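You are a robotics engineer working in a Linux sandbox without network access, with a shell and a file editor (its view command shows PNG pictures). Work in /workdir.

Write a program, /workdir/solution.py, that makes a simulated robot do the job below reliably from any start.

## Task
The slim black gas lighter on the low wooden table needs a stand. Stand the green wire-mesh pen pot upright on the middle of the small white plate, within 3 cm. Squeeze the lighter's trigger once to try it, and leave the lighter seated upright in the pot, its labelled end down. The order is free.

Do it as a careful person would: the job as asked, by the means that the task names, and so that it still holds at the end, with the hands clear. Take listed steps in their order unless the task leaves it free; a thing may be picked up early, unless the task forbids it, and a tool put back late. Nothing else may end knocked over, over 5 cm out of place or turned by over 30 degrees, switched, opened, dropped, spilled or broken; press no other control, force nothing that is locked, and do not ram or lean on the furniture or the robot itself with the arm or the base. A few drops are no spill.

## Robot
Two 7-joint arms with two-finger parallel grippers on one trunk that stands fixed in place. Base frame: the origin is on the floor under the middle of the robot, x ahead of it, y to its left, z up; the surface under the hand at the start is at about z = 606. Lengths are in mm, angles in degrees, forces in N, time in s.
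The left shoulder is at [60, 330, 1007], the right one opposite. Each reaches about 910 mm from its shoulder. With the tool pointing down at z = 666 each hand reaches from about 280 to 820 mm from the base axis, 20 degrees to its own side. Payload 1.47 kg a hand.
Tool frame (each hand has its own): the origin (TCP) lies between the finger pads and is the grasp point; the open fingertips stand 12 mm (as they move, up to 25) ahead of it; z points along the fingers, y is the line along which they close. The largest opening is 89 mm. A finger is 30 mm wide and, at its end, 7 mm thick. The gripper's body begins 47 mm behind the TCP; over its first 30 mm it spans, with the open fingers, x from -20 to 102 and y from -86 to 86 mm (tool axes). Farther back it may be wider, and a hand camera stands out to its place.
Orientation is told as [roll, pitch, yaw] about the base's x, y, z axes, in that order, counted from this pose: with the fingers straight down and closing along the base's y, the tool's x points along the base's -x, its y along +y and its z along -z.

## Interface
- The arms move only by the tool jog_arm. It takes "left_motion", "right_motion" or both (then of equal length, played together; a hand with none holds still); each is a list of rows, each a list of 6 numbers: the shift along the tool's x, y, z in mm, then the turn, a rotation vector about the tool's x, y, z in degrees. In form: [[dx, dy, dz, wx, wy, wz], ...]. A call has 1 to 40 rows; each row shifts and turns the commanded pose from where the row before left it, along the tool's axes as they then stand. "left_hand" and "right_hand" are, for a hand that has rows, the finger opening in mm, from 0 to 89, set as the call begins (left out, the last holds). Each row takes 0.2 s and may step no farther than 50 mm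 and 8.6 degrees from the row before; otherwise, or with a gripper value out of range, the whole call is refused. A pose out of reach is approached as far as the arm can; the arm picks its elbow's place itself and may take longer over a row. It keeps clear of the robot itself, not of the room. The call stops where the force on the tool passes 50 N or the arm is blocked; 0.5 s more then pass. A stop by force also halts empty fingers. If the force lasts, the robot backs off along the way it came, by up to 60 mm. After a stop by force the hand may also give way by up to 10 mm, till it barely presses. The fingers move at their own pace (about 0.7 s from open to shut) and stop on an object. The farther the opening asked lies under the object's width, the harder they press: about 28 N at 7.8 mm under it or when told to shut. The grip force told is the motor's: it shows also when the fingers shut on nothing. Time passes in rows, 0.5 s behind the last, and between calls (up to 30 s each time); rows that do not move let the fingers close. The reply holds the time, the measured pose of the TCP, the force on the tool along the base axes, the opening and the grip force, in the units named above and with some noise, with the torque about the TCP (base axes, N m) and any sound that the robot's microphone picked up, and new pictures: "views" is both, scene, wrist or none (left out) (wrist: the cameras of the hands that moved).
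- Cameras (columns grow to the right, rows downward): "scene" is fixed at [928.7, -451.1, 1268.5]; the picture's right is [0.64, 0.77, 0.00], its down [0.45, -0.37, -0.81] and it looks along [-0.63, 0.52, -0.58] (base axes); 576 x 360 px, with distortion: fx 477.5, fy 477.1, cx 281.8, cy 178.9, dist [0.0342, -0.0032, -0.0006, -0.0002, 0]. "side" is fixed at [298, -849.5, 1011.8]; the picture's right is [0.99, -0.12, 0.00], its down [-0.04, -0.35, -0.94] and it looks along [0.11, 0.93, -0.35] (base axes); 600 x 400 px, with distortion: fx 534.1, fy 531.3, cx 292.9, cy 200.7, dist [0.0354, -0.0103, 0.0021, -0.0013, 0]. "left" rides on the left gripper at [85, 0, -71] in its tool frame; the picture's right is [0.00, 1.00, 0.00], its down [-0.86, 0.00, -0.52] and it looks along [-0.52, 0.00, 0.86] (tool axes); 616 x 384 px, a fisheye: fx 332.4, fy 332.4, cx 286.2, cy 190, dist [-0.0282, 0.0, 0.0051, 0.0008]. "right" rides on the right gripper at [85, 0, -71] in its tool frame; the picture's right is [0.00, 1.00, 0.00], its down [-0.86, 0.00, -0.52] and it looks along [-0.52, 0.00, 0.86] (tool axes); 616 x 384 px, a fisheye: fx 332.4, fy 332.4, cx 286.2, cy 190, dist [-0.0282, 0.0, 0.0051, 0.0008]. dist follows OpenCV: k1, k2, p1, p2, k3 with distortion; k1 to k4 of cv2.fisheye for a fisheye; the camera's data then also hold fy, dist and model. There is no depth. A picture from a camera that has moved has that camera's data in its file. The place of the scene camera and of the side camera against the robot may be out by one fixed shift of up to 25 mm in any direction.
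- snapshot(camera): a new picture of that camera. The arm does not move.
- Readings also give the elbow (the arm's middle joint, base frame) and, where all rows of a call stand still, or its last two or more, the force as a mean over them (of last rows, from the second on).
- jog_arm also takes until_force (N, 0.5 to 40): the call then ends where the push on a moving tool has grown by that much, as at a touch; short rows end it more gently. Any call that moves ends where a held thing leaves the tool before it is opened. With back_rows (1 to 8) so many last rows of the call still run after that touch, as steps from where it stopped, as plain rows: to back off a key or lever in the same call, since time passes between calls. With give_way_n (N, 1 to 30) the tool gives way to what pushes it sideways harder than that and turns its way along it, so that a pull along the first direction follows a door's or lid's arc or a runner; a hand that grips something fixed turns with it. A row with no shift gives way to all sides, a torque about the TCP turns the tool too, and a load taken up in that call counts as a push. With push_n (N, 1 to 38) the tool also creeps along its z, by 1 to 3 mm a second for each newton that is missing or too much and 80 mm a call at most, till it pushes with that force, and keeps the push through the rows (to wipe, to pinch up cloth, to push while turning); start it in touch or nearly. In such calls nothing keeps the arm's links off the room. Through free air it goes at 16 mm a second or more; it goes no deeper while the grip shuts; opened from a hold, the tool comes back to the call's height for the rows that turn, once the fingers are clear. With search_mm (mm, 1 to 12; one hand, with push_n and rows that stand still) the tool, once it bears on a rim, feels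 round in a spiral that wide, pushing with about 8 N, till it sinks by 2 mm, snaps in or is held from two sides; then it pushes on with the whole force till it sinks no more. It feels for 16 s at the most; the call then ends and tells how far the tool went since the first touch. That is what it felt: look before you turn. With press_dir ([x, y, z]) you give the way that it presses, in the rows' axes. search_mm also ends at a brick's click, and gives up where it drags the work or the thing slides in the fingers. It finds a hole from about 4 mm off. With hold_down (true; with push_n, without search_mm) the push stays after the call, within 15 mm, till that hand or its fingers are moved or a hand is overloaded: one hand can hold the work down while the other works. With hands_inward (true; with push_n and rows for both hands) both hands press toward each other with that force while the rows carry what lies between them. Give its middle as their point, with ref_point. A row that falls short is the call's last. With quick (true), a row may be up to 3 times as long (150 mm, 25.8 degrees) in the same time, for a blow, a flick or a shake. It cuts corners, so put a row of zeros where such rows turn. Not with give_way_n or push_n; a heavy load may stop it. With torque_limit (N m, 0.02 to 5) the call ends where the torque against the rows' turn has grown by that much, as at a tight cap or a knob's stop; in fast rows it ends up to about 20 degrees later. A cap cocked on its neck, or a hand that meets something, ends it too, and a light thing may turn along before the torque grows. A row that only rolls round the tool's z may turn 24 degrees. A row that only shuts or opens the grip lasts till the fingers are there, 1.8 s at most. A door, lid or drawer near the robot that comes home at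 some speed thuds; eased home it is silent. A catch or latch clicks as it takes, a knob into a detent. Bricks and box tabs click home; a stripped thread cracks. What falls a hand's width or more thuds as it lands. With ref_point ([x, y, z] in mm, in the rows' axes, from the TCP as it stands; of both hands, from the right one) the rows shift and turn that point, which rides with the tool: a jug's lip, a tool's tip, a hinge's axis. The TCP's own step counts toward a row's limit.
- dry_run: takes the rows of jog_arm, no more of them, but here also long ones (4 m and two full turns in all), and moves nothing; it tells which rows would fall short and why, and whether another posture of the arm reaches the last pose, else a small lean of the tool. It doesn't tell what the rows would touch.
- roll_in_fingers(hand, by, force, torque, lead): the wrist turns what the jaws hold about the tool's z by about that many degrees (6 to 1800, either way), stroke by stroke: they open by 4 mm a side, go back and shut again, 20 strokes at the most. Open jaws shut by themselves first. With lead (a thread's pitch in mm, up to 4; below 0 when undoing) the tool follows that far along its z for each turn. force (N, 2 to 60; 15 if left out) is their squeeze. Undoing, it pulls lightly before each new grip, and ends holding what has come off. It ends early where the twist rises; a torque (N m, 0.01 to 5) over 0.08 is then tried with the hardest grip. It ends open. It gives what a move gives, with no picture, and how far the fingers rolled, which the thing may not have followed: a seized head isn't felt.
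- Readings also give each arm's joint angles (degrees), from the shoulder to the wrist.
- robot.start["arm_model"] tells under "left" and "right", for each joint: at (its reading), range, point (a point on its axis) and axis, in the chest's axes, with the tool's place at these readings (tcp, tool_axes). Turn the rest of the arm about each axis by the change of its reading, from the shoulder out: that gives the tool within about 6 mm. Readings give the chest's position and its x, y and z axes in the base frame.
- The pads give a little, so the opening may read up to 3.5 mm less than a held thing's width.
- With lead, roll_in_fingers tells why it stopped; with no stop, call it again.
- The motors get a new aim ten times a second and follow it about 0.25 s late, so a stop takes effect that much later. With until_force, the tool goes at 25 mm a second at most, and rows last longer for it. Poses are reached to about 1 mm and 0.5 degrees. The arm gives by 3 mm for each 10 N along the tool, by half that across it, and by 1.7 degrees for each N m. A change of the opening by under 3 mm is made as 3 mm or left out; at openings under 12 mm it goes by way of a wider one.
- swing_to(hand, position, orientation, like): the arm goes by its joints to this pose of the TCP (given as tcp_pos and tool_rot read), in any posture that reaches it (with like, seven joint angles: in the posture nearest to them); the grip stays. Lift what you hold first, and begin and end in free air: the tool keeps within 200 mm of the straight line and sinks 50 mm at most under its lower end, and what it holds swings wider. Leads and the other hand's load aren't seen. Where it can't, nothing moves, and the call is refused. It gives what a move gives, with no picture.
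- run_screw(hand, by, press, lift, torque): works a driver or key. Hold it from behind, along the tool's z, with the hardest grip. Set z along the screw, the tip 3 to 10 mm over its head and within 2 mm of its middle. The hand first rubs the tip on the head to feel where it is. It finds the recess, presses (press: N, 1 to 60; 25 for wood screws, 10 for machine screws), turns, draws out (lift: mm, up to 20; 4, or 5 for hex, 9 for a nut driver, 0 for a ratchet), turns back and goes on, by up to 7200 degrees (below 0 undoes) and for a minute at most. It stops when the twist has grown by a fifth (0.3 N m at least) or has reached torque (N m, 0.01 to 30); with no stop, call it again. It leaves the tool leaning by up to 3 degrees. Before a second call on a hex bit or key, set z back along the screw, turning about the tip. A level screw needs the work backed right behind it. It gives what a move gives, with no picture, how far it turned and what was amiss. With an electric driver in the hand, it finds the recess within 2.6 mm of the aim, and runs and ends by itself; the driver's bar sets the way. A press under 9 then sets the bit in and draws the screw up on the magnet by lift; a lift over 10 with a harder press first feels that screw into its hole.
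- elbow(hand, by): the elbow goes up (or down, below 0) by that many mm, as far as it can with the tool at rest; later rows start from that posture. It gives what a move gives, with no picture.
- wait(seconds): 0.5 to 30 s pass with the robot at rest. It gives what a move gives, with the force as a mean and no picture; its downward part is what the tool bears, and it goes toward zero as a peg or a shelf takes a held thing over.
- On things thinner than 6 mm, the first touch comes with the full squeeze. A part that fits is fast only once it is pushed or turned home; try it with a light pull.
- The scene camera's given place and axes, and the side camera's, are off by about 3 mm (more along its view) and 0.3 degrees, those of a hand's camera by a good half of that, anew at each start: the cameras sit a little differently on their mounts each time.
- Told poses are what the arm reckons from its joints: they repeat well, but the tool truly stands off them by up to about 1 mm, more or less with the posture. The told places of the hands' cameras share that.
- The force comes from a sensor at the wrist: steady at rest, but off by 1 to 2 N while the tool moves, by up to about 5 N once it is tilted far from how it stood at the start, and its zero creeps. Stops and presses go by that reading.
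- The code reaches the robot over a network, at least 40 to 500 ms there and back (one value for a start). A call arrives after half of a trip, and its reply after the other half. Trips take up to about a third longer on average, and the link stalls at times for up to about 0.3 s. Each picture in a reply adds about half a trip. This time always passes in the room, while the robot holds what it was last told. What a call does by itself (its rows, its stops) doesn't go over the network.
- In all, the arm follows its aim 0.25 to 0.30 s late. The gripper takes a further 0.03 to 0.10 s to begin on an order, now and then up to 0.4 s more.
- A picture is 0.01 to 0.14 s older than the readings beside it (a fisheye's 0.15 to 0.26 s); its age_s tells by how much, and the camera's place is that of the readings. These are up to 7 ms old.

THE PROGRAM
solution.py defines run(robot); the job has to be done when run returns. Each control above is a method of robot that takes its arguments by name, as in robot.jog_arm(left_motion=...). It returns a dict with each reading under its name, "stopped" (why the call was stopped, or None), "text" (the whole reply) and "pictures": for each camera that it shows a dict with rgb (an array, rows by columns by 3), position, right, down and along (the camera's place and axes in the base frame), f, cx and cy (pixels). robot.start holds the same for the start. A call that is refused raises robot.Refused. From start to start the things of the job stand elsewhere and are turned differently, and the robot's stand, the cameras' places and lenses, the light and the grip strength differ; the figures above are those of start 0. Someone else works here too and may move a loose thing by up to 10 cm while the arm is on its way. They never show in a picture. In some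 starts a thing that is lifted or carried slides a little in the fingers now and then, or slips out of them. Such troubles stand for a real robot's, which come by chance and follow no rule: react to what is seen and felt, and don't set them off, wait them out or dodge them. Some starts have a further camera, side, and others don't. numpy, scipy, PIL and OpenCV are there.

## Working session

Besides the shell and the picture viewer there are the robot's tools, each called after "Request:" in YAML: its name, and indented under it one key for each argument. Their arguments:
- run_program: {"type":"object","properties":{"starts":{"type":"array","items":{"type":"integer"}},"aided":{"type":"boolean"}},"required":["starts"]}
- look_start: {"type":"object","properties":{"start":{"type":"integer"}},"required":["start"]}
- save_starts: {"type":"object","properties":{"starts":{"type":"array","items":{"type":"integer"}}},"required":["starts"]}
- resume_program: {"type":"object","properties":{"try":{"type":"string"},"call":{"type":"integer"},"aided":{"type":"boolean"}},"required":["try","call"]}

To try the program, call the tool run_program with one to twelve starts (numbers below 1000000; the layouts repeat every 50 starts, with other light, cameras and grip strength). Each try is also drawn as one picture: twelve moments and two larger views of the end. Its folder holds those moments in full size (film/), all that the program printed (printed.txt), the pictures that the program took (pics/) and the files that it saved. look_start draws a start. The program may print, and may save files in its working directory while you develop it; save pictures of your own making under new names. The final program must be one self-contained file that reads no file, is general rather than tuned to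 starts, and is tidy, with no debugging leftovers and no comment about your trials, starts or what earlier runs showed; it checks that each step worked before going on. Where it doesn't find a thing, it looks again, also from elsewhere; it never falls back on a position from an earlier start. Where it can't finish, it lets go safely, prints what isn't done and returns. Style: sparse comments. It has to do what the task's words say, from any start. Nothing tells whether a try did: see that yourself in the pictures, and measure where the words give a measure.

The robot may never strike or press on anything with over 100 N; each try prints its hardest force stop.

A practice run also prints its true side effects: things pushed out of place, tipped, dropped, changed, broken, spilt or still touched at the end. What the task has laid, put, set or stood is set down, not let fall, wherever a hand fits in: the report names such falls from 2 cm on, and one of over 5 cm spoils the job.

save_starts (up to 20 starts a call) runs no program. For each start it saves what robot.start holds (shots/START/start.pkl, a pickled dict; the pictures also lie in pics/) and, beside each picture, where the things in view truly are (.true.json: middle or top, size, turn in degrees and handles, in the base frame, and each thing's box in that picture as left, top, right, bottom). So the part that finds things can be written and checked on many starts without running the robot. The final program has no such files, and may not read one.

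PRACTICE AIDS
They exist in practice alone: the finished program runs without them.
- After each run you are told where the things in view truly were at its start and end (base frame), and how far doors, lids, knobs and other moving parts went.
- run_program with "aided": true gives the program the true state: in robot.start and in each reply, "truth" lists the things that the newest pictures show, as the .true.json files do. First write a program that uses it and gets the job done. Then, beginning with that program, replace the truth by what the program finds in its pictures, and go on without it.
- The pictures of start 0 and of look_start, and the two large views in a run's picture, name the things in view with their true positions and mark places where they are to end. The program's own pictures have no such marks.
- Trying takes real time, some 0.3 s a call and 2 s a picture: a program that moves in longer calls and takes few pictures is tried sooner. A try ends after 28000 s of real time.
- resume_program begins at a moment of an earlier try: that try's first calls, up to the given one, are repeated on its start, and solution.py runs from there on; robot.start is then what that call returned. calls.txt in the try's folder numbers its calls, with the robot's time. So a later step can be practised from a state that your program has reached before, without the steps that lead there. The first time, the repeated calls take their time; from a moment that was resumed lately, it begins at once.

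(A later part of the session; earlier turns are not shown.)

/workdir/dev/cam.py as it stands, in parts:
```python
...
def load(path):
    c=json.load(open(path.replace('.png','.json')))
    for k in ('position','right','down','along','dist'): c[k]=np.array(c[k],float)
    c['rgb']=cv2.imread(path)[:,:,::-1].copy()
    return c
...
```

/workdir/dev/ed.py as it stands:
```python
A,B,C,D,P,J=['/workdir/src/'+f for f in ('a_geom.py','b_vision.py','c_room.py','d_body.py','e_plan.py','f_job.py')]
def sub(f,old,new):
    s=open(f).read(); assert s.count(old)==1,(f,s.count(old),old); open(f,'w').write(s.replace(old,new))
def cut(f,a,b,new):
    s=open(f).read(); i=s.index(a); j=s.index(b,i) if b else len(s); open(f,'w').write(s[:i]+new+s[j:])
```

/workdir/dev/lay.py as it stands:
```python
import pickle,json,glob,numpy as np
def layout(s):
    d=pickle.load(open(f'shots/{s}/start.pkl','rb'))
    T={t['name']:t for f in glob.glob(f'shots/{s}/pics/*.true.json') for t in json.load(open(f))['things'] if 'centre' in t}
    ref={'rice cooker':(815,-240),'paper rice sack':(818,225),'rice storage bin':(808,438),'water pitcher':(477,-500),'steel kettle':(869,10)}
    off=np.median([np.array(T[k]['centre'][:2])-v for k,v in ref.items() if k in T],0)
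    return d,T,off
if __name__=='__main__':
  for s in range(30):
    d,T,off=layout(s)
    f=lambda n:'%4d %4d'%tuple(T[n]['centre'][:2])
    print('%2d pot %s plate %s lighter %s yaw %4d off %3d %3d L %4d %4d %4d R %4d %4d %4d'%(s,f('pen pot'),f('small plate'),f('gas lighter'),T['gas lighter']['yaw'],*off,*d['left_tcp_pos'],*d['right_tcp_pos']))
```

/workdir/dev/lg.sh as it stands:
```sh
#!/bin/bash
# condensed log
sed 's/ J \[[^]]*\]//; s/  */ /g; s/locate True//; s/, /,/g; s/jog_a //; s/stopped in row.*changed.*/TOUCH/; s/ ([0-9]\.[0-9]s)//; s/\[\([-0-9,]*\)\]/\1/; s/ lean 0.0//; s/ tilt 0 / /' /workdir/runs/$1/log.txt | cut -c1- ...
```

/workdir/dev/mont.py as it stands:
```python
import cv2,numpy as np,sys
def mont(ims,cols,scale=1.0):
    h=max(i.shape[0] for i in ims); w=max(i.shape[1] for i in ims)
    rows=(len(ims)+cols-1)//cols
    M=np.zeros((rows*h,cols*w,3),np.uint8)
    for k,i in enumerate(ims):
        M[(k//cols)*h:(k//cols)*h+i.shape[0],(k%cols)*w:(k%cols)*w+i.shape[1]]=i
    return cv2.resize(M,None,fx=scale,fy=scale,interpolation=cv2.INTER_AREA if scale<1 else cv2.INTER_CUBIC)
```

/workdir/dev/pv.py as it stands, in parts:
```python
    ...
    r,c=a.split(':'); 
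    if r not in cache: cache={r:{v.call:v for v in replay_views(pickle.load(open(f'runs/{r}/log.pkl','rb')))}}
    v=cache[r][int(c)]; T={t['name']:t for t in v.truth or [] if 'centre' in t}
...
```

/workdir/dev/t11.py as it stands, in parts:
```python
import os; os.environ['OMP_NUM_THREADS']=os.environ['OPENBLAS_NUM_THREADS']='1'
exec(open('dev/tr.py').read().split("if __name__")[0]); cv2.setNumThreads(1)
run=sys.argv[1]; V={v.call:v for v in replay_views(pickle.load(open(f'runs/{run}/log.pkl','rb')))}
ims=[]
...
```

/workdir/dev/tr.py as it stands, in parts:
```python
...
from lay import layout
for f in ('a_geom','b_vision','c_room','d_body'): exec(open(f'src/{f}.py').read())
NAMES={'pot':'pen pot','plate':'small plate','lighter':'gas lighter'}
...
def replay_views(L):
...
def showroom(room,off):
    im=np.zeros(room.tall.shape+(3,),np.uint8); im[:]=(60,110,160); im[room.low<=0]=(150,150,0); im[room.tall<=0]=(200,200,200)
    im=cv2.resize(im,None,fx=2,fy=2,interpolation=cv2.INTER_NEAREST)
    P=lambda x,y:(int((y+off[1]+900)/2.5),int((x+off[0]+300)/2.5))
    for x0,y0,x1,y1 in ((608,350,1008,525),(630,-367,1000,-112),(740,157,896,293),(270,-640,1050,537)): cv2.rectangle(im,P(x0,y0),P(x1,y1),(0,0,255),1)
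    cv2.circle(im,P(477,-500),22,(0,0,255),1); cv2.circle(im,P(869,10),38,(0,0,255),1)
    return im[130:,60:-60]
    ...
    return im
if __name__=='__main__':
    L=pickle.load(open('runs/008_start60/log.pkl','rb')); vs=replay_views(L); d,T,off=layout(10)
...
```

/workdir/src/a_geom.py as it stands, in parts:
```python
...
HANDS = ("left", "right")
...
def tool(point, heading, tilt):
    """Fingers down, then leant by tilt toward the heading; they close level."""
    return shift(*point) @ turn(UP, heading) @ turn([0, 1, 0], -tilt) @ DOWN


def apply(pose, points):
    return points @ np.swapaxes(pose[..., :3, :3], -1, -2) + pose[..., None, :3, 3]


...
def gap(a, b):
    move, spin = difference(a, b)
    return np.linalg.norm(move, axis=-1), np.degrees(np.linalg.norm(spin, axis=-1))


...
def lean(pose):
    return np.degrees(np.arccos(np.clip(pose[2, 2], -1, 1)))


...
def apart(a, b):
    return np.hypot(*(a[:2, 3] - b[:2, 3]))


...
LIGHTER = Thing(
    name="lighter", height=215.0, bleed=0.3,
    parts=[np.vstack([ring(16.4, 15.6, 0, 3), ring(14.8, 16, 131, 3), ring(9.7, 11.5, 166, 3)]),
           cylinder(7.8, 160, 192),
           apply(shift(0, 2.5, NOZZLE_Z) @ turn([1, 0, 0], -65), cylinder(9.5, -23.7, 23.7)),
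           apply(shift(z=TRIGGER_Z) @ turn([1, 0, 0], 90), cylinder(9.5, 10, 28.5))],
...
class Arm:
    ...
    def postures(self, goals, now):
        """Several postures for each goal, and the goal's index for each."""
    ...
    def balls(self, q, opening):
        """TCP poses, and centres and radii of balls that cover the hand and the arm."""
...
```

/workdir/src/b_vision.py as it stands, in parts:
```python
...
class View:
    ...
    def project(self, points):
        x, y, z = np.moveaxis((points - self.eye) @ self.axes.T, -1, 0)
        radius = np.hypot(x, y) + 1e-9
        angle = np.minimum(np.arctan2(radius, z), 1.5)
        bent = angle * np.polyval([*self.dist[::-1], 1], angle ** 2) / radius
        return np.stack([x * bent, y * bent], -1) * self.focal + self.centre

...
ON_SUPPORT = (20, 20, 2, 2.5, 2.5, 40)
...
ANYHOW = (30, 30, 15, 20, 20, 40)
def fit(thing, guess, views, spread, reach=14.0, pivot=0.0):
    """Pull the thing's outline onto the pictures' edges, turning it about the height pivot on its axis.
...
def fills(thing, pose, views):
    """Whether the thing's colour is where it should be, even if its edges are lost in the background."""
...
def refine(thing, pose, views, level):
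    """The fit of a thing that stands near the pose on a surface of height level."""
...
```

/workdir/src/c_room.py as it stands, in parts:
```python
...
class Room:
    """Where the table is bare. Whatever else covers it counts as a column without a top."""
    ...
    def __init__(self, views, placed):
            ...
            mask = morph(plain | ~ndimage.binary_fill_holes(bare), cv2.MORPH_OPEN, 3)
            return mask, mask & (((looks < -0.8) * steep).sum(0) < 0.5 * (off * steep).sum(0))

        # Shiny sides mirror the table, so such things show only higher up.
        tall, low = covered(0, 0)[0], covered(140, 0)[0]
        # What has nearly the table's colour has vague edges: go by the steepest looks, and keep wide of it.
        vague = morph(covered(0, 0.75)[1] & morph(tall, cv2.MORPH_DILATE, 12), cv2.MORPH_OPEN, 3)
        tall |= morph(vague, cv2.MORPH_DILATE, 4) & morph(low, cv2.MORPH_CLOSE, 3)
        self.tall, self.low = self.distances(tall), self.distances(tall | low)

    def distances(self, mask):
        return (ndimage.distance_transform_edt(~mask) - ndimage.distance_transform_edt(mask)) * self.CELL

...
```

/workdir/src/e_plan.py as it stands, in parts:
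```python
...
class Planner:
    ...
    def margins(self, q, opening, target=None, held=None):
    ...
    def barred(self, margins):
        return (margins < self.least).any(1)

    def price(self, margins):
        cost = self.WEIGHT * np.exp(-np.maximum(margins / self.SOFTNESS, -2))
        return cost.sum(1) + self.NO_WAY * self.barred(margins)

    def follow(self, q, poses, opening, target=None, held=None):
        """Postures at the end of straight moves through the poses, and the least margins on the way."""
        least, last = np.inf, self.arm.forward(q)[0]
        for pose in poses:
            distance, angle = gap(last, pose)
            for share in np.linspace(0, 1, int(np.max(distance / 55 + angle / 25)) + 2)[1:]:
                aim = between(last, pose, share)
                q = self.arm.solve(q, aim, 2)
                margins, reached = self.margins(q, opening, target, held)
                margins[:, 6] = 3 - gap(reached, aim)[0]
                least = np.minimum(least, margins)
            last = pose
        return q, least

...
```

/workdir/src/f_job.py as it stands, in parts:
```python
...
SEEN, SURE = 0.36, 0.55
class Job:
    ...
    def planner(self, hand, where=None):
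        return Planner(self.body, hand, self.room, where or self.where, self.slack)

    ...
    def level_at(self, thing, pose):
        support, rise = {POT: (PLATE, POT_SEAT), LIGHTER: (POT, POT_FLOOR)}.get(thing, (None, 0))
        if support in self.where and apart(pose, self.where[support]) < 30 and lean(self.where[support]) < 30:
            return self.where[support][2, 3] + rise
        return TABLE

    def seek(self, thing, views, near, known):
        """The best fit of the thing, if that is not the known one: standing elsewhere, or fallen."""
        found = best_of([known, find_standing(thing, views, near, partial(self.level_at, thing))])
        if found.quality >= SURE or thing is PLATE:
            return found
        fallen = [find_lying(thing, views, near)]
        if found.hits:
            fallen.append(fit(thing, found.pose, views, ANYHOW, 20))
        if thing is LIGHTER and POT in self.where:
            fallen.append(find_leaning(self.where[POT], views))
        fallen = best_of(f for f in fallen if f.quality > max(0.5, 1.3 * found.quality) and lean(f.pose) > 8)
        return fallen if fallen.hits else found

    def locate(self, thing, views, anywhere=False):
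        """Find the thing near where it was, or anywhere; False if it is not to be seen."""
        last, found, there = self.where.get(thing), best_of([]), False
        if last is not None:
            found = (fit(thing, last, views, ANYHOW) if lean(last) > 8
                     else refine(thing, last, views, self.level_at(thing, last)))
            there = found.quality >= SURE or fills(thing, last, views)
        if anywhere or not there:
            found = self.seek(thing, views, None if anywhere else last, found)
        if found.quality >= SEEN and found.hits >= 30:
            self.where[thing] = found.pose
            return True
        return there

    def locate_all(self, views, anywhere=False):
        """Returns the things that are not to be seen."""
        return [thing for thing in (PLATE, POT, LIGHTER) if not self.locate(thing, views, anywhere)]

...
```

Request:
run_program:
  starts: [66,126]
  aided: true

```text
start 66: the program ran to its end; ended at 408 s after 215 calls; force stops 0; side effects: none; picture: runs/016_start66/film.png
truly, at the start (base frame, mm): pen pot middle [527.0, -226.0, 655.0], turned -164.0 degrees; small plate middle [353.0, 166.0, 616.0], turned 173.0 degrees; gas lighter middle [567.0, 13.0, 714.0], turned 16.0 degrees; gas lighter trigger middle [575.0, -12.0, 731.0], slid to -0.0 (shut 0.0, open 2.0); pen pot top [527.0, -226.0, 610.0], turned -164.0 degrees; water pitcher lid middle [450.0, -500.0, 832.0], turned to -0.0 degrees (shut 0.0, open 100.0); paper rice sack middle [818.0, 225.0, 815.0], turned -12.0 degrees; rice cooker menu key middle [663.0, -240.0, 756.0], slid to -0.0 (shut 0.0, open 2.0); rice cooker cook key middle [704.0, -301.0, 768.0], slid to -0.0 (shut 0.0, open 2.0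); rice cooker stop key middle [704.0, -179.0, 768.0], slid to -0.0 (shut 0.0, open 2.0); kettle lid middle [850.0, 15.0, 797.0], turned 0.0 degrees; water pitcher middle [477.0, -500.0, 719.0], turned 0.0 degrees; rice cooker lid release button middle [784.0, -240.0, 790.0], slid to -0.0 (shut 0.0, open 2.0); brown rice bag middle [715.0, 438.0, 719.0], turned 0.0 degrees; steel kettle middle [869.0, 10.0, 723.0], turned 165.0 degrees; rice storage bin middle [808.0, 438.0, 798.0], turned 0.0 degrees
truly, at the end (base frame, mm): pen pot middle [349.0, 167.0, 664.0], turned -176.0 degrees; small plate middle [350.0, 166.0, 616.0], turned 174.0 degrees; gas lighter middle [348.0, 170.0, 727.0], turned -149.0 degrees; gas lighter trigger middle [336.0, 191.0, 747.0], slid to -0.0 (shut 0.0, open 2.0); pen pot top [347.0, 171.0, 619.0], turned -176.0 degrees; large measuring beaker middle [672.0, 440.0, 1108.0], turned 0.0 degrees; brown rice bag middle [715.0, 438.0, 719.0], turned 0.0 degrees; rice bin lid middle [808.0, 438.0, 999.0], turned 0.0 degrees
truly, parts that move: gas lighter trigger slides from 0 (shut) to 2 (open) mm: -0 at the start, -0 to 1.8 on the way, -0 at the end; water pitcher lid turns from 0 (shut) to 100 (open) degrees: -0 at the start, -0 to -0 on the way, -0 at the end; rice cooker menu key slides from 0 (shut) to 2 (open) mm: -0 at the start, -0 to -0 on the way, -0 at the end; rice cooker cook key slides from 0 (shut) to 2 (open) mm: -0 at the start, -0 to -0 on the way, -0 at the end; rice cooker stop key slides from 0 (shut) to 2 (open) mm: -0 at the start, -0 to -0 on the way, -0 at the end; rice cooker lid release button slides from 0 (shut) to 2 (open) mm: -0 at the start, -0 to -0 on the way, -0 at the end; rice cooker lid turns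 from 0 (shut) to 85 (open) degrees: 1.1 at the start, 1.1 to 1.1 on the way, 1.1 at the end
The right arm finds no way aside.
The right arm finds no way aside.
The right arm finds no way aside.
The job is done.
cpu 53 s, 216 calls

start 126: the program ran to its end; ended at 896 s after 365 calls; force stops 0; side effects: none; picture: runs/016_start126/film.png
truly, at the start (base frame, mm): pen pot middle [315.0, -90.0, 655.0], turned 160.0 degrees; small plate middle [561.0, -64.0, 616.0], turned 136.0 degrees; gas lighter middle [475.0, 169.0, 714.0], turned 118.0 degrees; gas lighter trigger middle [498.0, 181.0, 731.0], slid to -0.0 (shut 0.0, open 2.0); pen pot top [315.0, -90.0, 610.0], turned 160.0 degrees; rice cooker stop key middle [704.0, -229.0, 768.0], slid to -0.0 (shut 0.0, open 2.0); rice cooker menu key middle [663.0, -290.0, 756.0], slid to -0.0 (shut 0.0, open 2.0); rice cooker cook key middle [704.0, -351.0, 768.0], slid to -0.0 (shut 0.0, open 2.0); rice cooker lid release button middle [784.0, -290.0, 790.0], slid to -0.0 (shut 0.0, open 2.0); kettle lid middle [850.0, -35.0, 797.0], turned 0.0 degrees; rice cooker middle [815.0, -290.0, 693.0], turned -90.0 degrees; rice cooker lid middle [863.0, -290.0, 766.0], turned to 1.1 degrees (shut 0.0, open 85.0); steel kettle middle [869.0, -40.0, 723.0], turned 165.0 degrees; water pitcher lid middle [450.0, -550.0, 832.0], turned to -0.0 degrees (shut 0.0, open 100.0); water pitcher middle [477.0, -550.0, 719.0], turned 0.0 degrees
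truly, at the end (base frame, mm): pen pot middle [561.0, -64.0, 664.0], turned 159.0 degrees; small plate middle [561.0, -64.0, 616.0], turned 136.0 degrees; gas lighter middle [561.0, -66.0, 726.0], turned -40.0 degrees; gas lighter trigger middle [544.0, -86.0, 743.0], slid to -0.0 (shut 0.0, open 2.0); pen pot top [562.0, -64.0, 619.0], turned 159.0 degrees; water pitcher lid middle [450.0, -550.0, 832.0], turned to -0.0 degrees (shut 0.0, open 100.0); water pitcher middle [477.0, -550.0, 719.0], turned 0.0 degrees; rice cooker menu key middle [663.0, -290.0, 756.0], slid to -0.0 (shut 0.0, open 2.0); rice cooker cook key middle [704.0, -351.0, 768.0], slid to -0.0 (shut 0.0, open 2.0); large measuring beaker middle [672.0, 390.0, 1108.0], turned 0.0 degrees; rice cooker stop key middle [704.0, -229.0, 768.0], slid to -0.0 (shut 0.0, open 2.0); rice cooker lid release button middle [784.0, -290.0, 790.0], slid to -0.0 (shut 0.0, open 2.0)
truly, parts that move: gas lighter trigger slides from 0 (shut) to 2 (open) mm: -0 at the start, -0 to 1.8 on the way, -0 at the end; rice cooker stop key slides from 0 (shut) to 2 (open) mm: -0 at the start, -0 to -0 on the way, -0 at the end; rice cooker menu key slides from 0 (shut) to 2 (open) mm: -0 at the start, -0 to -0 on the way, -0 at the end; rice cooker cook key slides from 0 (shut) to 2 (open) mm: -0 at the start, -0 to -0 on the way, -0 at the end; rice cooker lid release button slides from 0 (shut) to 2 (open) mm: -0 at the start, -0 to -0 on the way, -0 at the end; rice cooker lid turns from 0 (shut) to 85 (open) degrees: 1.1 at the start, 1.1 to 1.1 on the way, 1.1 at the end; water pitcher lid turns from 0 (shut) to 100 (open) degrees: -0 at the start, -0 to -0 on the way, -0 at the end
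HOOK lean
Looking again: hook.
Looking again: the lighter is not to be seen under the hand.
The job is done.
cpu 245 s, 366 calls
```

```bash
cd /workdir; ls runs | tail -8; grep -n '^[^ ]\|plan_pick' runs/016_start66/log.txt | cut -c1-170; echo; grep -n '^[^ ]\|plan_pick' runs/016_start126/log.txt | cut -c1-150
```

```text
011_start2
011_start24
011_start27
011_start28
012_start55
012_start66
016_start126
016_start66
17:The right arm finds no way aside.
18:  plan_pick pot->plate right cost 11.6 tilt 15 (1.0s)
26:Looking again: the pot has slipped out of the fingers.
31:The right arm finds no way aside.
35:  plan_pick pot->plate right cost 12.0 tilt 15 (1.0s)
51:HOOK rim
55:Looking again: hook.
60:The right arm finds no way aside.
64:  plan_pick pot->plate right cost 3.0 tilt 14 (1.9s)
87:The right arm finds no way aside.
91:  plan_pick lighter->pot right cost 1.1 tilt 0 (4.2s)
100:HOOK topple
107:Looking again: hook.
111:The right arm finds no way aside.
115:  plan_pick lighter->None right cost 6.4 tilt 33 (2.1s)
121:Looking again: the lighter is not where it was.
125:The right arm finds no way aside.
129:  plan_pick lighter->None right cost 4.9 tilt 48 (2.4s)
135:Looking again: the lighter is not where it was.
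139:The right arm finds no way aside.
143:  plan_pick lighter->None right cost 10.6 tilt 32 (2.8s)
164:The right arm finds no way aside.
168:  plan_pick lighter->pot right cost 1.8 tilt 0 (1.4s)
190:HOOK lean
194:Looking again: hook.
199:The right arm finds no way aside.
203:  plan_pick lighter->pot right cost 3.3 tilt 21 (1.1s)
221:The right arm finds no way aside.
237:The right arm finds no way aside.
241:The job is done.
242:cpu 53 s, 216 calls

18:  plan_pick pot->plate left cost 1.0 tilt 0 (2.1s)
23:Looking again: the pot is not where it was.
31:  plan_pick pot->plate left cost 0.9 tilt 0 (2.3s)
46:HOOK rim
50:Looking again: hook.
59:  plan_pick pot->plate left cost 0.8 tilt 4 (2.2s)
86:  plan_pick lighter->pot left cost 1.5 tilt 0 (1.9s)
93:HOOK topple
100:Looking again: hook.
125:  plan_pick lighter->None right cost 4.2 tilt 27 (4.1s)
133:Looking again: the lighter is not to be seen under the hand.
141:  plan_pick lighter->None left cost 2.4 tilt 29 (4.2s)
146:Looking again: the lighter is not where it was.
154:  plan_pick lighter->None left cost 3.8 tilt 28 (4.0s)
161:Looking again: the lighter is not where it was.
169:  plan_pick lighter->None left cost 3.2 tilt 18 (5.9s)
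174:Looking again: the lighter is not where it was.
182:  plan_pick lighter->None left cost 5.7 tilt 28 (6.1s)
187:Looking again: the lighter is not where it was.
195:  plan_pick lighter->None left cost 6.0 tilt 43 (6.1s)
201:Looking again: the lighter is not to be seen under the hand.
209:  plan_pick lighter->None right cost 9.8 tilt 32 (5.0s)
214:Looking again: the lighter is not to be seen under the hand.
222:  plan_pick lighter->None left cost 5.9 tilt 16 (5.9s)
227:Looking again: the lighter is not where it was.
248:The left arm finds no way aside.
250:  plan_pick lighter->None NONE (0.4s)
251:  plan_pick lighter->None NONE (0.5s)
252:Looking again: no way is free.
269:  plan_pick lighter->None left cost 4.0 tilt 2 (3.9s)
284:Looking again: there is no way to carry the lighter.
285:Letting go here: there is no way to carry the lighter.
295:  plan_pick lighter->None left cost 7.2 tilt 27 (5.7s)
319:  plan_pick lighter->pot left cost 1.4 tilt 0 (1.8s)
337:HOOK lean
341:Looking again: hook.
350:  plan_pick lighter->pot right cost 1.4 tilt 16 (1.8s)
376:Looking again: the lighter is not to be seen under the hand.
402:The job is done.
403:cpu 245 s, 366 calls
```

```bash
cd /workdir && dev/lg.sh 016_start66 135 | sed -n '1,30p;108,163p' | grep -v ' plate at\| pot at'
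```

```text
 #1 t1 l 617,170,900 w 88.9 F [-0.3,-0.1,0.4]
 #2 t3 swing l 440,190,965 w 88.9 F [-0.2,-0.1,0.1]
 #3 t5 swing r 440,-190,965 w 88.9 F [-0.1,0.2,0.2]
  lighter at 565,13,713 lean 0.1 | err [-2.1,-0.3,-0.6] dyaw -1 q0.74 h131 n13
 #6 t8 swing l 541,150,964 w 88.9 F [-0.4,-0.1,0.0]
 #7 t15 swing r 540,-150,964 w 88.9 F [0.4,0.1,0.1]
  lighter at 566,13,713 lean 0.1 | err [-0.8,0.1,-0.8] dyaw 0 q0.76 h283 n21
 #10 t24 swing l 400,320,965 w 88.9 F [-0.4,-0.1,-0.1]
  lighter at 567,13,713 lean 0.1 | err [-0.4,-0.3,-0.9] dyaw 1 q0.75 h452 n21
 #13 t29 swing l 400,340,965 w 88.9 F [-0.5,0.0,0.2]
The right arm finds no way aside.
 plan_pick pot->plate right cost 11.6 tilt 15
 #14 t31 swing r 520,-187,920 w 88.9 F [0.6,-0.5,0.5]
 #15 t33 r 520,-186,920 w 35.7 F [0.3,-0.4,0.1]
 #16 t40 r 520,-186,758 w 35.7 F [0.4,-0.1,0.4]
 #19 t44 r 508,-194,700 w 35.7 F [0.5,0.0,0.3]
 #20 t46 r 508,-194,700 w 8.0 F [0.2,0.1,0.2]
 #21 t48 r 499,-175,747 w 0.0 F [0.5,-0.1,0.4] stopped in row 7 (right hand): the held thing left the tool; the commanded pose is now t
Looking again: the pot has slipped out of the fingers.
 #22 t50 r 499,-175,747 w 36.0 F [0.5,0.2,0.4]
 #23 t52 r 510,-164,805 w 36.0 F [0.2,0.0,0.5]
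 #24 t54 r 510,-164,920 w 36.0 F [0.2,-0.2,0.3]
 #25 t56 r 510,-164,920 w 88.9 F [0.3,-0.2,0.3]
 #97 t180 r 495,33,847 w 69.6 F [-0.2,-0.1,0.2]
 #98 t182 r 496,33,921 w 69.6 F [-0.2,0.1,0.2]
 #99 t183 r 496,33,920 w 88.5 F [-0.3,0.0,0.3]
The right arm finds no way aside.
  lighter at 471,29,616 lean 92.8 | err [-0.6,1.1,-5.6] tilt 91 dyaw -180 q0.59 h206 n86
 plan_pick lighter->None right cost 6.4 tilt 33
 #102 t192 swing r 452,30,920 w 88.5 F [-0.4,0.4,0.5]
 #103 t193 r 452,30,920 w 55.6 F [-0.4,0.0,0.4]
 #104 t204 r 452,27,682 w 55.6 F [0.0,0.0,0.3]
 #105 t205 r 452,27,682 w 55.6 F [-0.1,0.0,0.3]
  lighter at 470,33,638 lean 85.7 | err [-2.3,4.8,16.4] tilt 91 dyaw 140 q0.36 h89 n1
Looking again: the lighter is not where it was.
 #108 t207 r 420,30,733 w 55.6 F [-0.2,-0.1,0.3]
 #109 t210 r 420,31,921 w 55.6 F [-0.1,0.1,0.3]
 #110 t211 r 420,31,921 w 88.5 F [-0.1,0.2,0.4]
The right arm finds no way aside.
  lighter at 471,32,621 lean 93.1 | err [-0.9,3.9,-0.6] tilt 91 dyaw 177 q0.41 h147 n79
 plan_pick lighter->None right cost 4.9 tilt 48
 #113 t219 swing r 434,27,920 w 88.5 F [-0.6,0.5,0.5]
 #114 t221 r 434,27,920 w 55.6 F [-0.3,0.4,0.7]
 #115 t231 r 434,27,681 w 55.6 F [-0.7,0.4,0.6]
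 #116 t232 r 434,27,675 w 55.6 F [-0.5,0.2,0.6]
  lighter at 470,31,625 lean 91.3 | err [-1.8,3.1,2.9] tilt 91 dyaw -157 q0.52 h127 n1
Looking again: the lighter is not where it was.
 #119 t236 r 390,26,715 w 55.6 F [-0.3,0.1,0.5]
 #120 t238 r 389,26,920 w 55.6 F [-0.4,0.3,0.6]
 #121 t240 r 389,27,920 w 88.5 F [-0.5,0.3,0.7]
The right arm finds no way aside.
  lighter at 471,31,620 lean 92.2 | err [-1.0,3.4,-2.5] tilt 91 dyaw -177 q0.48 h170 n79
 plan_pick lighter->None right cost 10.6 tilt 32
 #124 t248 swing r 453,34,920 w 88.5 F [-0.1,-0.6,0.4]
 #125 t250 r 453,34,920 w 55.6 F [-0.2,-0.1,0.3]
 #126 t260 r 452,35,688 w 55.6 F [-0.2,0.1,0.4]
 #127 t261 r 452,35,688 w 55.6 F [-0.2,0.0,0.4]
  lighter at 471,31,620 lean 92.2 | err [-1.0,3.4,-2.5] tilt 91 dyaw -177 best q0.33 n1
 #130 t265 r 484,29,636 w 55.6 F [-0.3,-0.2,0.4]
 #131 t266 r 484,30,637 w 35.3 F [-0.9,-0.3,2.9]
 #132 t275 r 559,29,720 w 35.3 F [0.4,0.0,-0.2]
 #133 t277 r 564,28,720 w 35.3 F [0.3,0.4,-0.1]
 #134 t278 r 567,23,720 w 35.3 F [0.4,0.3,-0.2]
 see_load True lighter at 571,18,732 lean 0.4 | err [-6.0,3.9,1.2] tilt 1 dyaw 2 best q0.63 n11 slid [8.9 0.5]
 #137 t280 r 576,19,721 w 35.3 F [0.3,0.3,-0.2]
 see_load True lighter at 580,14,734 lean 0.6 | err [-5.2,4.6,1.4] tilt 1 dyaw 2 best q0.62 n11 slid [8.9 0.7]
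 #140 t283 r 574,18,712 w 35.3 F [0.3,0.3,-0.1]
 #141 t286 r 575,19,702 w 35.3 F [0.3,0.2,1.5] TOUCH
 #142 t287 r 574,18,702 w 35.3 F [0.4,0.3,1.7] TOUCH
 #143 t288 r 574,18,702 w 56.3 F [0.3,0.3,1.1]
 #144 t290 r 530,44,732 w 56.3 F [0.4,0.3,1.0]
 #145 t293 r 529,44,920 w 56.3 F [0.4,0.2,1.1]
 #146 t294 r 529,44,920 w 88.9 F [0.4,0.2,1.2]
```

```bash
cd /workdir && dev/lg.sh 016_start126 125 | sed -n '100,312p;368,401p' | grep 'lighter at\|^[A-Z]\|TOUCH\| w 3[0-9]'
```

```text
Looking again: hook.
 locate False lighter at 474,119,731 lean 0.3 | err [100.5,80.0,103.3] tilt 87 dyaw -8 best q0.40 n86
 locate False lighter at 474,119,731 lean 0.3 | err [100.5,80.0,103.3] tilt 87 dyaw -8 best q0.47 n86
  lighter at 373,37,623 lean 87.6 | err [-0.3,-1.9,-5.0] tilt 87 dyaw 0 q0.55 h291 n86 (14.9s)
  lighter at 373,37,622 lean 86.7 | err [-0.2,-1.7,-5.9] tilt 87 dyaw 1 q0.50 h332 n79 (24.1s)
  lighter at 370,39,631 lean 89.9 | err [-2.8,-0.3,2.8] tilt 87 dyaw 7 q0.51 h115 n79
 locate False lighter at 370,39,631 lean 89.9 | err [-2.8,-0.3,2.8] tilt 87 dyaw 7 best q0.35 n79
Looking again: the lighter is not to be seen under the hand.
  lighter at 368,46,629 lean 88.4 | err [-4.5,7.1,0.7] tilt 87 dyaw 1 q0.38 h72 n77
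  lighter at 370,36,631 lean 88.2 | err [-2.7,-2.8,3.4] tilt 87 dyaw 6 q0.54 h83 n77
Looking again: the lighter is not where it was.
  lighter at 372,42,629 lean 88.3 | err [-0.8,2.5,0.6] tilt 87 dyaw 3 q0.39 h72 n78
  lighter at 370,36,632 lean 89.5 | err [-2.5,-2.6,4.3] tilt 87 dyaw 11 q0.61 h80 n1
  lighter at 367,37,630 lean 97.5 | err [-6.1,-2.0,2.2] tilt 87 dyaw -10 q0.50 h71 n1
Looking again: the lighter is not where it was.
  lighter at 364,49,633 lean 90.8 | err [-8.9,10.1,4.6] tilt 87 dyaw -1 q0.41 h78 n77
  lighter at 373,39,632 lean 85.1 | err [-0.1,0.3,3.7] tilt 87 dyaw 2 q0.62 h70 n1
Looking again: the lighter is not where it was.
  lighter at 367,47,627 lean 87.4 | err [-5.5,7.6,-1.1] tilt 87 dyaw -0 q0.40 h75 n78
  lighter at 372,37,631 lean 84.8 | err [-1.2,-1.7,2.8] tilt 87 dyaw -0 q0.53 h79 n78
Looking again: the lighter is not where it was.
  lighter at 369,46,627 lean 87.2 | err [-4.3,7.3,-1.3] tilt 87 dyaw -1 q0.41 h76 n78
 locate False lighter at 369,46,627 lean 87.2 | err [-4.3,7.3,-1.3] tilt 87 dyaw -1 best q0.46 n78
Looking again: the lighter is not to be seen under the hand.
  lighter at 368,48,627 lean 87.7 | err [-5.3,8.7,-1.1] tilt 87 dyaw -2 q0.42 h78 n77
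 locate False lighter at 368,48,627 lean 87.7 | err [-5.3,8.7,-1.1] tilt 87 dyaw -2 best q0.26 n79
Looking again: the lighter is not to be seen under the hand.
  lighter at 367,47,628 lean 88.2 | err [-5.7,8.3,-0.5] tilt 87 dyaw -2 q0.42 h80 n77
  lighter at 432,84,631 lean 84.7 | err [58.9,44.7,3.0] tilt 87 dyaw 177 q0.52 h70 n77
Looking again: the lighter is not where it was.
 locate False lighter at 432,84,631 lean 84.7 | err [58.9,44.7,3.0] tilt 87 dyaw 177 best q0.38 n79
 locate False lighter at 432,84,631 lean 84.7 | err [58.9,44.7,3.0] tilt 87 dyaw 177 best q0.46 n79
  lighter at 374,38,625 lean 87.0 | err [0.7,-0.9,-3.2] tilt 87 dyaw 0 q0.53 h281 n79 (13.9s)
  lighter at 373,37,623 lean 86.7 | err [0.1,-2.0,-5.3] tilt 87 dyaw 0 q0.57 h427 n14
The left arm finds no way aside.
Looking again: no way is free.
  lighter at 374,39,626 lean 86.3 | err [1.2,-0.1,-2.0] tilt 87 dyaw 2 q0.67 h202 n14
  lighter at 374,39,626 lean 86.7 | err [1.4,0.3,-1.6] tilt 87 dyaw 0 q0.67 h396 n14
  lighter at 374,40,626 lean 86.7 | err [1.3,0.5,-2.0] tilt 87 dyaw 1 q0.61 h479 n14
  lighter at 372,37,632 lean 86.6 | err [-1.2,-2.3,3.7] tilt 87 dyaw 9 q0.61 h138 n1
  lighter at 371,38,631 lean 87.3 | err [-1.6,-1.2,2.5] tilt 87 dyaw -0 q0.51 h126 n1
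  lighter at 371,36,632 lean 86.5 | err [-1.6,-2.6,4.2] tilt 87 dyaw 4 q0.62 h144 n1
  lighter at 372,37,631 lean 86.7 | err [-1.0,-2.0,3.0] tilt 87 dyaw 13 q0.53 h131 n1
  lighter at 372,37,631 lean 86.7 | err [-1.0,-2.0,3.0] tilt 87 dyaw 13 best q0.32 n1
 #251 t671 l 389,54,642 w 35.1 F [0.1,0.3,0.0]
Looking again: there is no way to carry the lighter.
Letting go here: there is no way to carry the lighter.
 #252 t672 l 389,54,642 w 35.1 F [0.0,0.7,0.1] TOUCH
  lighter at 374,39,626 lean 86.8 | err [-0.4,1.2,-2.2] tilt 87 dyaw 2 q0.40 h130 n79
  lighter at 372,36,632 lean 88.0 | err [-1.6,-2.1,4.4] tilt 87 dyaw 5 q0.56 h127 n1
  lighter at 372,36,633 lean 88.4 | err [-2.2,-2.0,4.7] tilt 87 dyaw 3 q0.54 h130 n1
 #269 t718 l 406,63,649 w 34.8 F [0.3,-0.1,-0.2]
 #270 t726 l 447,86,689 w 34.3 F [0.2,0.1,-1.5]
 #271 t727 l 447,86,689 w 34.3 F [0.2,0.0,-1.4]
 #272 t730 l 362,2,690 w 34.3 F [0.4,0.1,-1.3]
 see_load True lighter at 370,17,733 lean 0.4 | err [-4.5,-7.4,3.5] tilt 1 dyaw 2 best q0.73 n11 slid [1.3 0.1]
 #275 t732 l 362,3,682 w 34.3 F [0.7,0.3,-1.5]
 #276 t734 l 363,3,673 w 34.3 F [0.0,0.2,0.2] TOUCH
 #277 t735 l 362,3,673 w 34.3 F [0.1,0.2,0.3] TOUCH
  lighter at 559,-67,724 lean 0.6 | err [-2.0,-0.6,-1.6] tilt 1 dyaw 1 q0.63 h104 n8
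 locate False lighter at 559,-67,724 lean 0.6 | err [-2.0,-0.6,-1.6] tilt 1 dyaw 1 best q0.44 n84
Looking again: the lighter is not to be seen under the hand.
  lighter at 559,-66,725 lean 0.7 | err [-2.4,-0.1,-1.5] tilt 1 dyaw 1 q0.64 h103 n8
  lighter at 558,-65,725 lean 2.2 | err [-3.1,0.9,-0.6] tilt 1 dyaw 6 q0.73 h92 n8
  lighter at 557,-65,726 lean 3.3 | err [-3.9,1.4,-0.2] tilt 1 dyaw 9 q0.74 h97 n8
  lighter at 557,-65,726 lean 3.1 | err [-3.9,1.4,-0.4] tilt 1 dyaw 9 q0.71 h95 n8
  lighter at 559,-67,724 lean 0.5 | err [-2.3,-0.9,-1.6] tilt 1 dyaw 1 q0.63 h102 n8
```

```bash
cd /workdir && cat > dev/pv2.py <<'E'
# pv2.py thing run:call ... -> crops round the thing: picture and map
exec(open('dev/tr.py').read().split("if __name__")[0])
ims=[]; cache={}; name=sys.argv[1]
for a in sys.argv[2:]:
    r,c=a.split(':')
    if r not in cache: cache={r:{v.call:v for v in replay_views(pickle.load(open(f'runs/{r}/log.pkl','rb')))}}
    v=cache[r][int(c)]; T={t['name']:t for w in (v,cache[r].get(int(c)+1,v),cache[r].get(int(c)-1,v)) for t in w.truth or [] if 'centre' in t}
    u=v.project(np.array(T[NAMES[name]]['centre'])); h=int(np.clip(135*v.focal[0]/np.linalg.norm(T[NAMES[name]]['centre']-v.eye),60,190))
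    crop=lambda im:cv2.resize(cv2.getRectSubPix(im,(2*h,2*h),tuple(map(float,u))),(300,300),interpolation=cv2.INTER_CUBIC)
    ims+=[crop(np.ascontiguousarray(v.rgb[:,:,::-1])),crop(cv2.cvtColor(np.uint8(v.maps[name]*127+128),cv2.COLOR_GRAY2BGR))]
cv2.imwrite('v/a.png',mont(ims,4,1.0))
E
grep snapshot runs/016_start126/calls.txt | awk '{printf "%s ",$1}'; echo; grep -n '' runs/016_start126/log.txt | sed -n '126,132p;370,376p' | cut -c1-60
python dev/pv2.py lighter 016_start66:100 016_start66:101 016_start66:107 016_start66:118 016_start66:129 016_start126:248 016_start126:249 016_start126:259
```

```text
3 4 7 8 11 12 18 19 24 25 29 30 32 33 37 38 40 41 50 51 55 56 58 59 63 64 66 67 77 78 82 83 88 89 97 98 101 102 105 106 109 110 117 118 120 121 126 127 131 132 137 138 142 143 145 146 151 152 156 157 162 163 167 168 173 174 179 180 185 186 190 191 196 197 201 202 207 208 211 212 215 216 217 218 221 222 225 226 229 230 236 237 239 240 242 243 245 246 248 249 258 259 263 264 266 267 273 274 283 284 288 289 291 292 296 297 299 300 310 311 315 316 318 319 323 324 333 334 338 339 344 345 349 350 352 353 355 356 364 365 
126:   #113 t265 swing r [362, 31, 920] J [76, -10, -26, 144
127:   #114 t266 jog_a r [362, 31, 920] J [76, -10, -26, 144
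128:   #115 t276 jog_a r [363, 32, 693] J [89, 44, -44, 140,
129:   #116 t277 jog_a r [363, 31, 693] J [89, 44, -44, 140,
130:  locate True lighter at [370, 39, 631] lean 89.9 | err 
131:   #119 t283 jog_a r [352, 36, 700] J [103, 47, -50, 143
132:  locate False lighter at [370, 39, 631] lean 89.9 | err
370:  locate True pot at [559, -64, 663] lean 0.5 | err [-2.
371:  locate True lighter at [559, -67, 724] lean 0.6 | err 
372:   #335 t841 swing r [513, -40, 920] J [17, 22, 39, 112,
373:   #336 t842 jog_a r [513, -40, 920] J [17, 22, 39, 112,
374:   #337 t848 jog_a r [514, -42, 786] J [23, 38, 31, 112,
375:  locate False lighter at [559, -67, 724] lean 0.6 | err
376:Looking again: the lighter is not to be seen under the h
```

```bash
cd /workdir && python dev/pv2.py lighter 016_start66:100 016_start66:101 016_start66:107 016_start66:118 016_start126:118 016_start126:120 016_start126:142 016_start126:339
```

```text
(no output)
```

View /workdir/v/a.png

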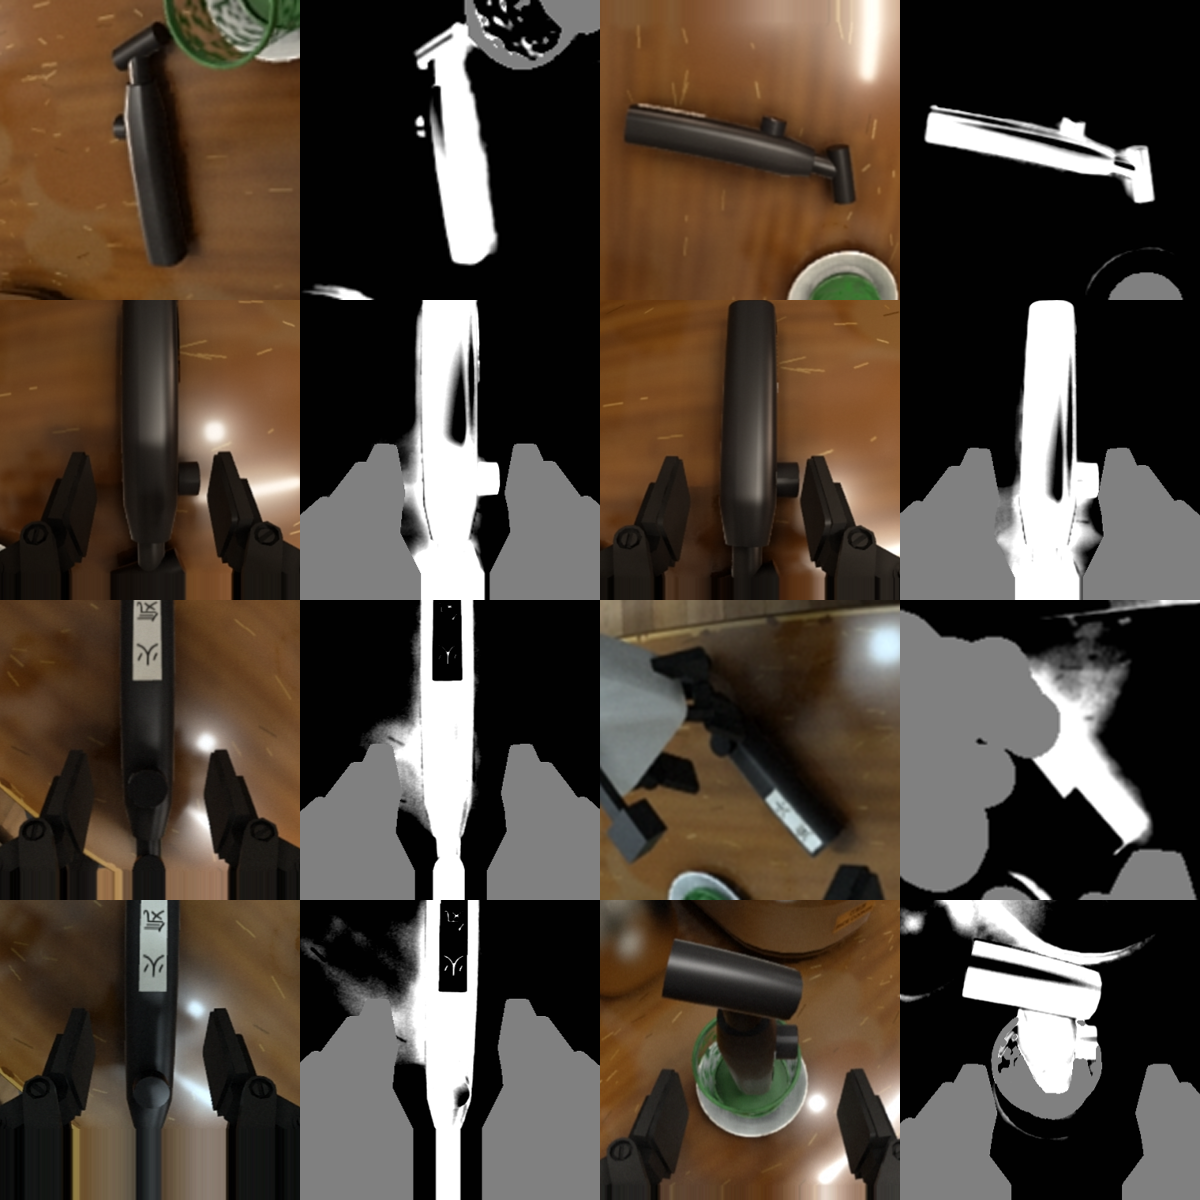

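```bash
cd /workdir && cat > dev/t12.py <<'E'
import os; os.environ['OMP_NUM_THREADS']=os.environ['OPENBLAS_NUM_THREADS']='1'
exec(open('dev/tr.py').read().split("if __name__")[0])
for f in ('e_plan','f_job'): exec(open(f'src/{f}.py').read())
np.set_printoptions(precision=0,suppress=True,linewidth=160)
ims=[]
for run,n,calls,at,hand in (('016_start66',16,(4,5,8,9),10,'right'),('016_start126',26,(211,212,215,216,217,218),219,'left')):
    L=pickle.load(open(f'runs/{run}/log.pkl','rb')); V={v.call:v for v in replay_views(L)}; d,T,off=layout(n)
    calls=[c for c in calls if c in V]; print(calls)
    class R: start=L[0][2]
    job=Job(R); job.body.now=[r for k,_,r in L[:at+1] if k!='snapshot' and isinstance(r,dict)][-1]
    job.locate_all([V[c] for c in calls],True); job.room=Room([V[c] for c in calls],list(job.where.items()))
    p=job.planner(hand); print(np.degrees(p.now),p.margins(p.now,89)[0])
    goals=np.array([tool([400,320*p.arm.side,965],h*p.arm.side,-12) for h in (15,0,-25,-50)])
    q,i=p.arm.postures(goals,p.now); m=p.margins(q,89)[0]; print(m.max(0),(~p.barred(m)).sum())
    im=showroom(job.room,off).copy()
    for h in HANDS:
        for x,y,z,r in job.body.balls(h): cv2.circle(im,(int((y+900)/2.5)-60,int((x+300)/2.5)-130),int(r/2.5),(255,0,0),1)
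    ims.append(im)
cv2.imwrite('v/a.png',mont(ims,2,1.0))
E
python dev/t12.py; sed -n 238,249p runs/016_start126/log.txt | cut -c1-100
```

```text
[4, 5, 8, 9]
[[ 73.  36. -66.  90.  22.  87. 134.]] [[163.  54. 344. 187. 277.  41.   1. 247. 423. 191.]]
[155.   7. 344. 111. 481.  34.   1. 274. 514. 361.] 3
[211, 212, 215, 216, 217, 218]
[[-108.  -34.  116.   90.   20.   86.  136.]] [[ 171.  -38.  344.  188.  190.   39.    1.  294. 1988. 1809.]]
[ 163.   76.  344.  111.  366.   34.    1.  442. 1982. 1801.] 21
  locate True pot at [560, -65, 664] lean 0.8 | err [-0.6, -1.4, -0.3] tilt 0 q0.71 h165 n7 (0.1s)
  locate False lighter at [432, 84, 631] lean 84.7 | err [58.9, 44.7, 3.0] tilt 87 dyaw 177 best q0.
   #213 t581 swing l [540, 151, 965] J [-108, -34, 116, 90, 20, 86, 136] w 88.4 F [-0.1, 0.0, 0.1]
   #214 t587 swing r [540, -150, 965] J [16, 19, 2, 92, 7, 82, -150] w 88.9 F [-0.2, -0.3, 0.1]
  locate True plate at [560, -66, 616] lean 0.0 | err [-1.1, -2.2, 0.0] tilt 0 q0.95 h324 n7 (0.4s)
  locate True pot at [560, -66, 664] lean 1.1 | err [-1.0, -1.8, -0.0] tilt 0 q0.77 h324 n7 (0.2s)
  locate True lighter at [374, 38, 625] lean 87.0 | err [0.7, -0.9, -3.2] tilt 87 dyaw 0 q0.53 h281 
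  locate True plate at [560, -66, 616] lean 0.0 | err [-1.3, -2.3, 0.0] tilt 0 q0.96 h487 n7 (0.5s)
  locate True pot at [560, -66, 664] lean 1.2 | err [-1.1, -1.9, 0.0] tilt 0 q0.78 h480 n7 (0.3s)
  locate True lighter at [373, 37, 623] lean 86.7 | err [0.1, -2.0, -5.3] tilt 87 dyaw 0 q0.57 h427 
The left arm finds no way aside.
   #219 t612 swing r [330, -200, 965] J [20, -22, 9, 137, -2, 78, 159] w 88.9 F [0.1, -0.1, -0.1]
```

View /workdir/v/a.png

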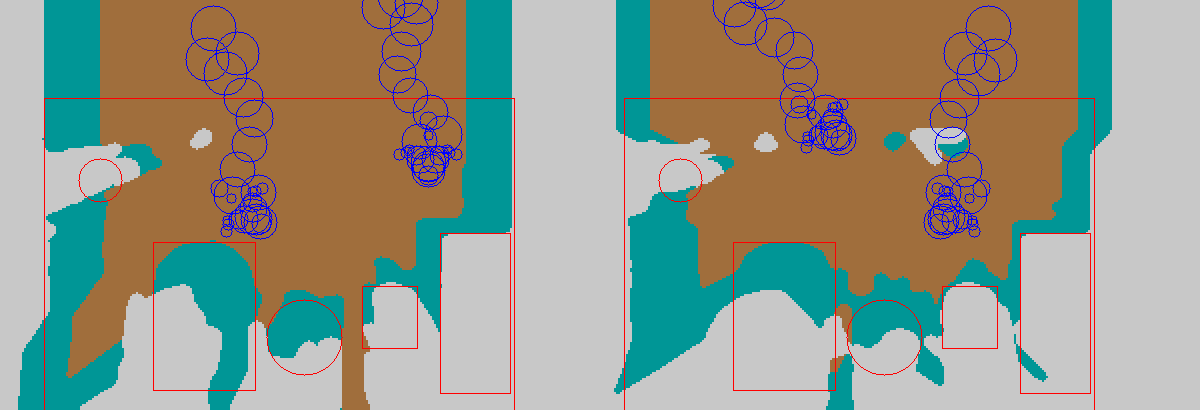

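```bash
cd /workdir && python - <<'E'
exec(open('dev/ed.py').read())
sub(C,"""        self.tall, self.low = self.distances(tall), self.distances(tall | low)
""","""        # Small islands are mostly glare, so they are shunned but bar no way.
        labels = ndimage.label(tall)[0]
        large = np.bincount(labels.ravel())[labels] > 300
        self.tall, self.low = self.distances(tall & large), self.distances(tall | low)
""")
sub(P,"""            least = np.minimum(least, margins)
        return self.price(least) / 2""","""            least = np.minimum(least, margins)
        least -= np.minimum(self.margins(self.now, opening)[0], 0)
        return self.price(least) / 2""")
sub(J,"""            found = (fit(thing, last, views, ANYHOW) if lean(last) > 8
                     else refine(thing, last, views, self.level_at(thing, last)))
            there = found.quality >= SURE or fills(thing, last, views)
""","""            found = (refine(thing, last, views, self.level_at(thing, last)) if lean(last) < 8
                     else fit(thing, last, views, ANYHOW if lean(last) < 70 else ON_SUPPORT))
            there = (found.quality >= (SEEN if apart(found.pose, last) < 10 else SURE)) or fills(thing, last, views)
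""")
sub(J,"f.quality > max(0.5, 1.3 * found.quality)","f.quality > max(0.45, 1.3 * found.quality)")
E
cat > dev/t13.py <<'E'
# rerun the looking on logged pictures: every pair of views, from the logged previous estimate
import os; os.environ['OMP_NUM_THREADS']=os.environ['OPENBLAS_NUM_THREADS']='1'
exec(open('dev/tr.py').read().split("if __name__")[0]); cv2.setNumThreads(1)
for f in ('e_plan','f_job'): exec(open(f'src/{f}.py').read())
run,a,b=sys.argv[1],int(sys.argv[2]),int(sys.argv[3])
L=pickle.load(open(f'runs/{run}/log.pkl','rb')); vs=[v for v in replay_views(L) if a<=v.call<=b]
class R: start=L[0][2]
job=Job(R); job.locate_all(vs[:int(sys.argv[4])],True)
for p in zip(vs[::2],vs[1::2]):
    T={t['name']:t for v in p for t in v.truth or [] if 'centre' in t}.get('gas lighter'); before=job.where.get(LIGHTER)
    ok=job.locate(LIGHTER,list(p)); P=job.where.get(LIGHTER)
    if P is not None: print(p[0].call,'z%d'%min(v.tcp[2,3] for v in p),ok,np.round(apply(P,np.array([[0,2,107.5]]))[0]-T['centre']) if T else '','lean %.0f yup %.1f'%(lean(P),P[2,1]),np.round(gap(before,P)) if before is not None else '')
E
(python dev/t13.py 016_start66 100 129 2 > v/o1.txt 2>&1 & python dev/t13.py 016_start126 97 202 6 > v/o2.txt 2>&1; wait); cat v/o1.txt v/o2.txt
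```

```text
100 z919 True [ 0.  1. -4.] lean 92 yup -0.0 [1. 1.]
106 z682 True [ 0.  1. -4.] lean 92 yup -0.0 [0. 0.]
111 z920 True [-1.  3. -3.] lean 92 yup -0.0 [4. 1.]
117 z675 True [-1.  3.  6.] lean 89 yup -0.1 [3. 5.]
122 z920 True [-1.  4. -1.] lean 92 yup -0.1 [1. 3.]
128 z687 True [-1.  4. -1.] lean 92 yup -0.1 [0. 0.]
97 z965 True [-1.  1. -3.] lean 87 yup -1.0 [1. 1.]
101 z964 True [ 0. -2. -5.] lean 87 yup -1.0 [3. 1.]
105 z964 True [-1. -3. -7.] lean 88 yup -1.0 [2. 1.]
109 z964 True [-1.  5. -3.] lean 86 yup -1.0 [12.  3.]
117 z693 True [-0.  2.  1.] lean 85 yup -1.0 [8. 3.]
120 z699 False [-0.  2.  1.] lean 85 yup -1.0 [0. 0.]
126 z965 True [-5.  7. -1.] lean 87 yup -1.0 [19.  6.]
131 z697 True [-1. -1.  2.] lean 85 yup -1.0 [21.  6.]
137 z964 True [-5.  8. -1.] lean 87 yup -1.0 [22.  7.]
142 z695 True [-1. -1.  3.] lean 85 yup -1.0 [22.  7.]
145 z699 True [-2. -1.  3.] lean 85 yup -1.0 [0. 0.]
151 z964 True [-5.  7. -1.] lean 86 yup -1.0 [21.  7.]
156 z707 True [-1. -0.  4.] lean 84 yup -1.0 [19.  6.]
162 z964 True [-6.  8. -1.] lean 87 yup -1.0 [21.  6.]
167 z696 True [-1. -2.  3.] lean 85 yup -1.0 [22.  7.]
173 z964 True [-5.  8. -1.] lean 87 yup -1.0 [22.  7.]
179 z686 True [-1. -1. 11.] lean 82 yup 1.0 [ 20. 180.]
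185 z965 True [-12.  65.  76.] lean 47 yup 0.7 [20. 45.]
190 z693 False [-12.  65.  76.] lean 47 yup 0.7 [0. 0.]
196 z965 True [-14.  63.  69.] lean 50 yup 0.6 [ 4. 14.]
201 z699 True [59. 45.  3.] lean 85 yup -1.0 [131. 129.]
```

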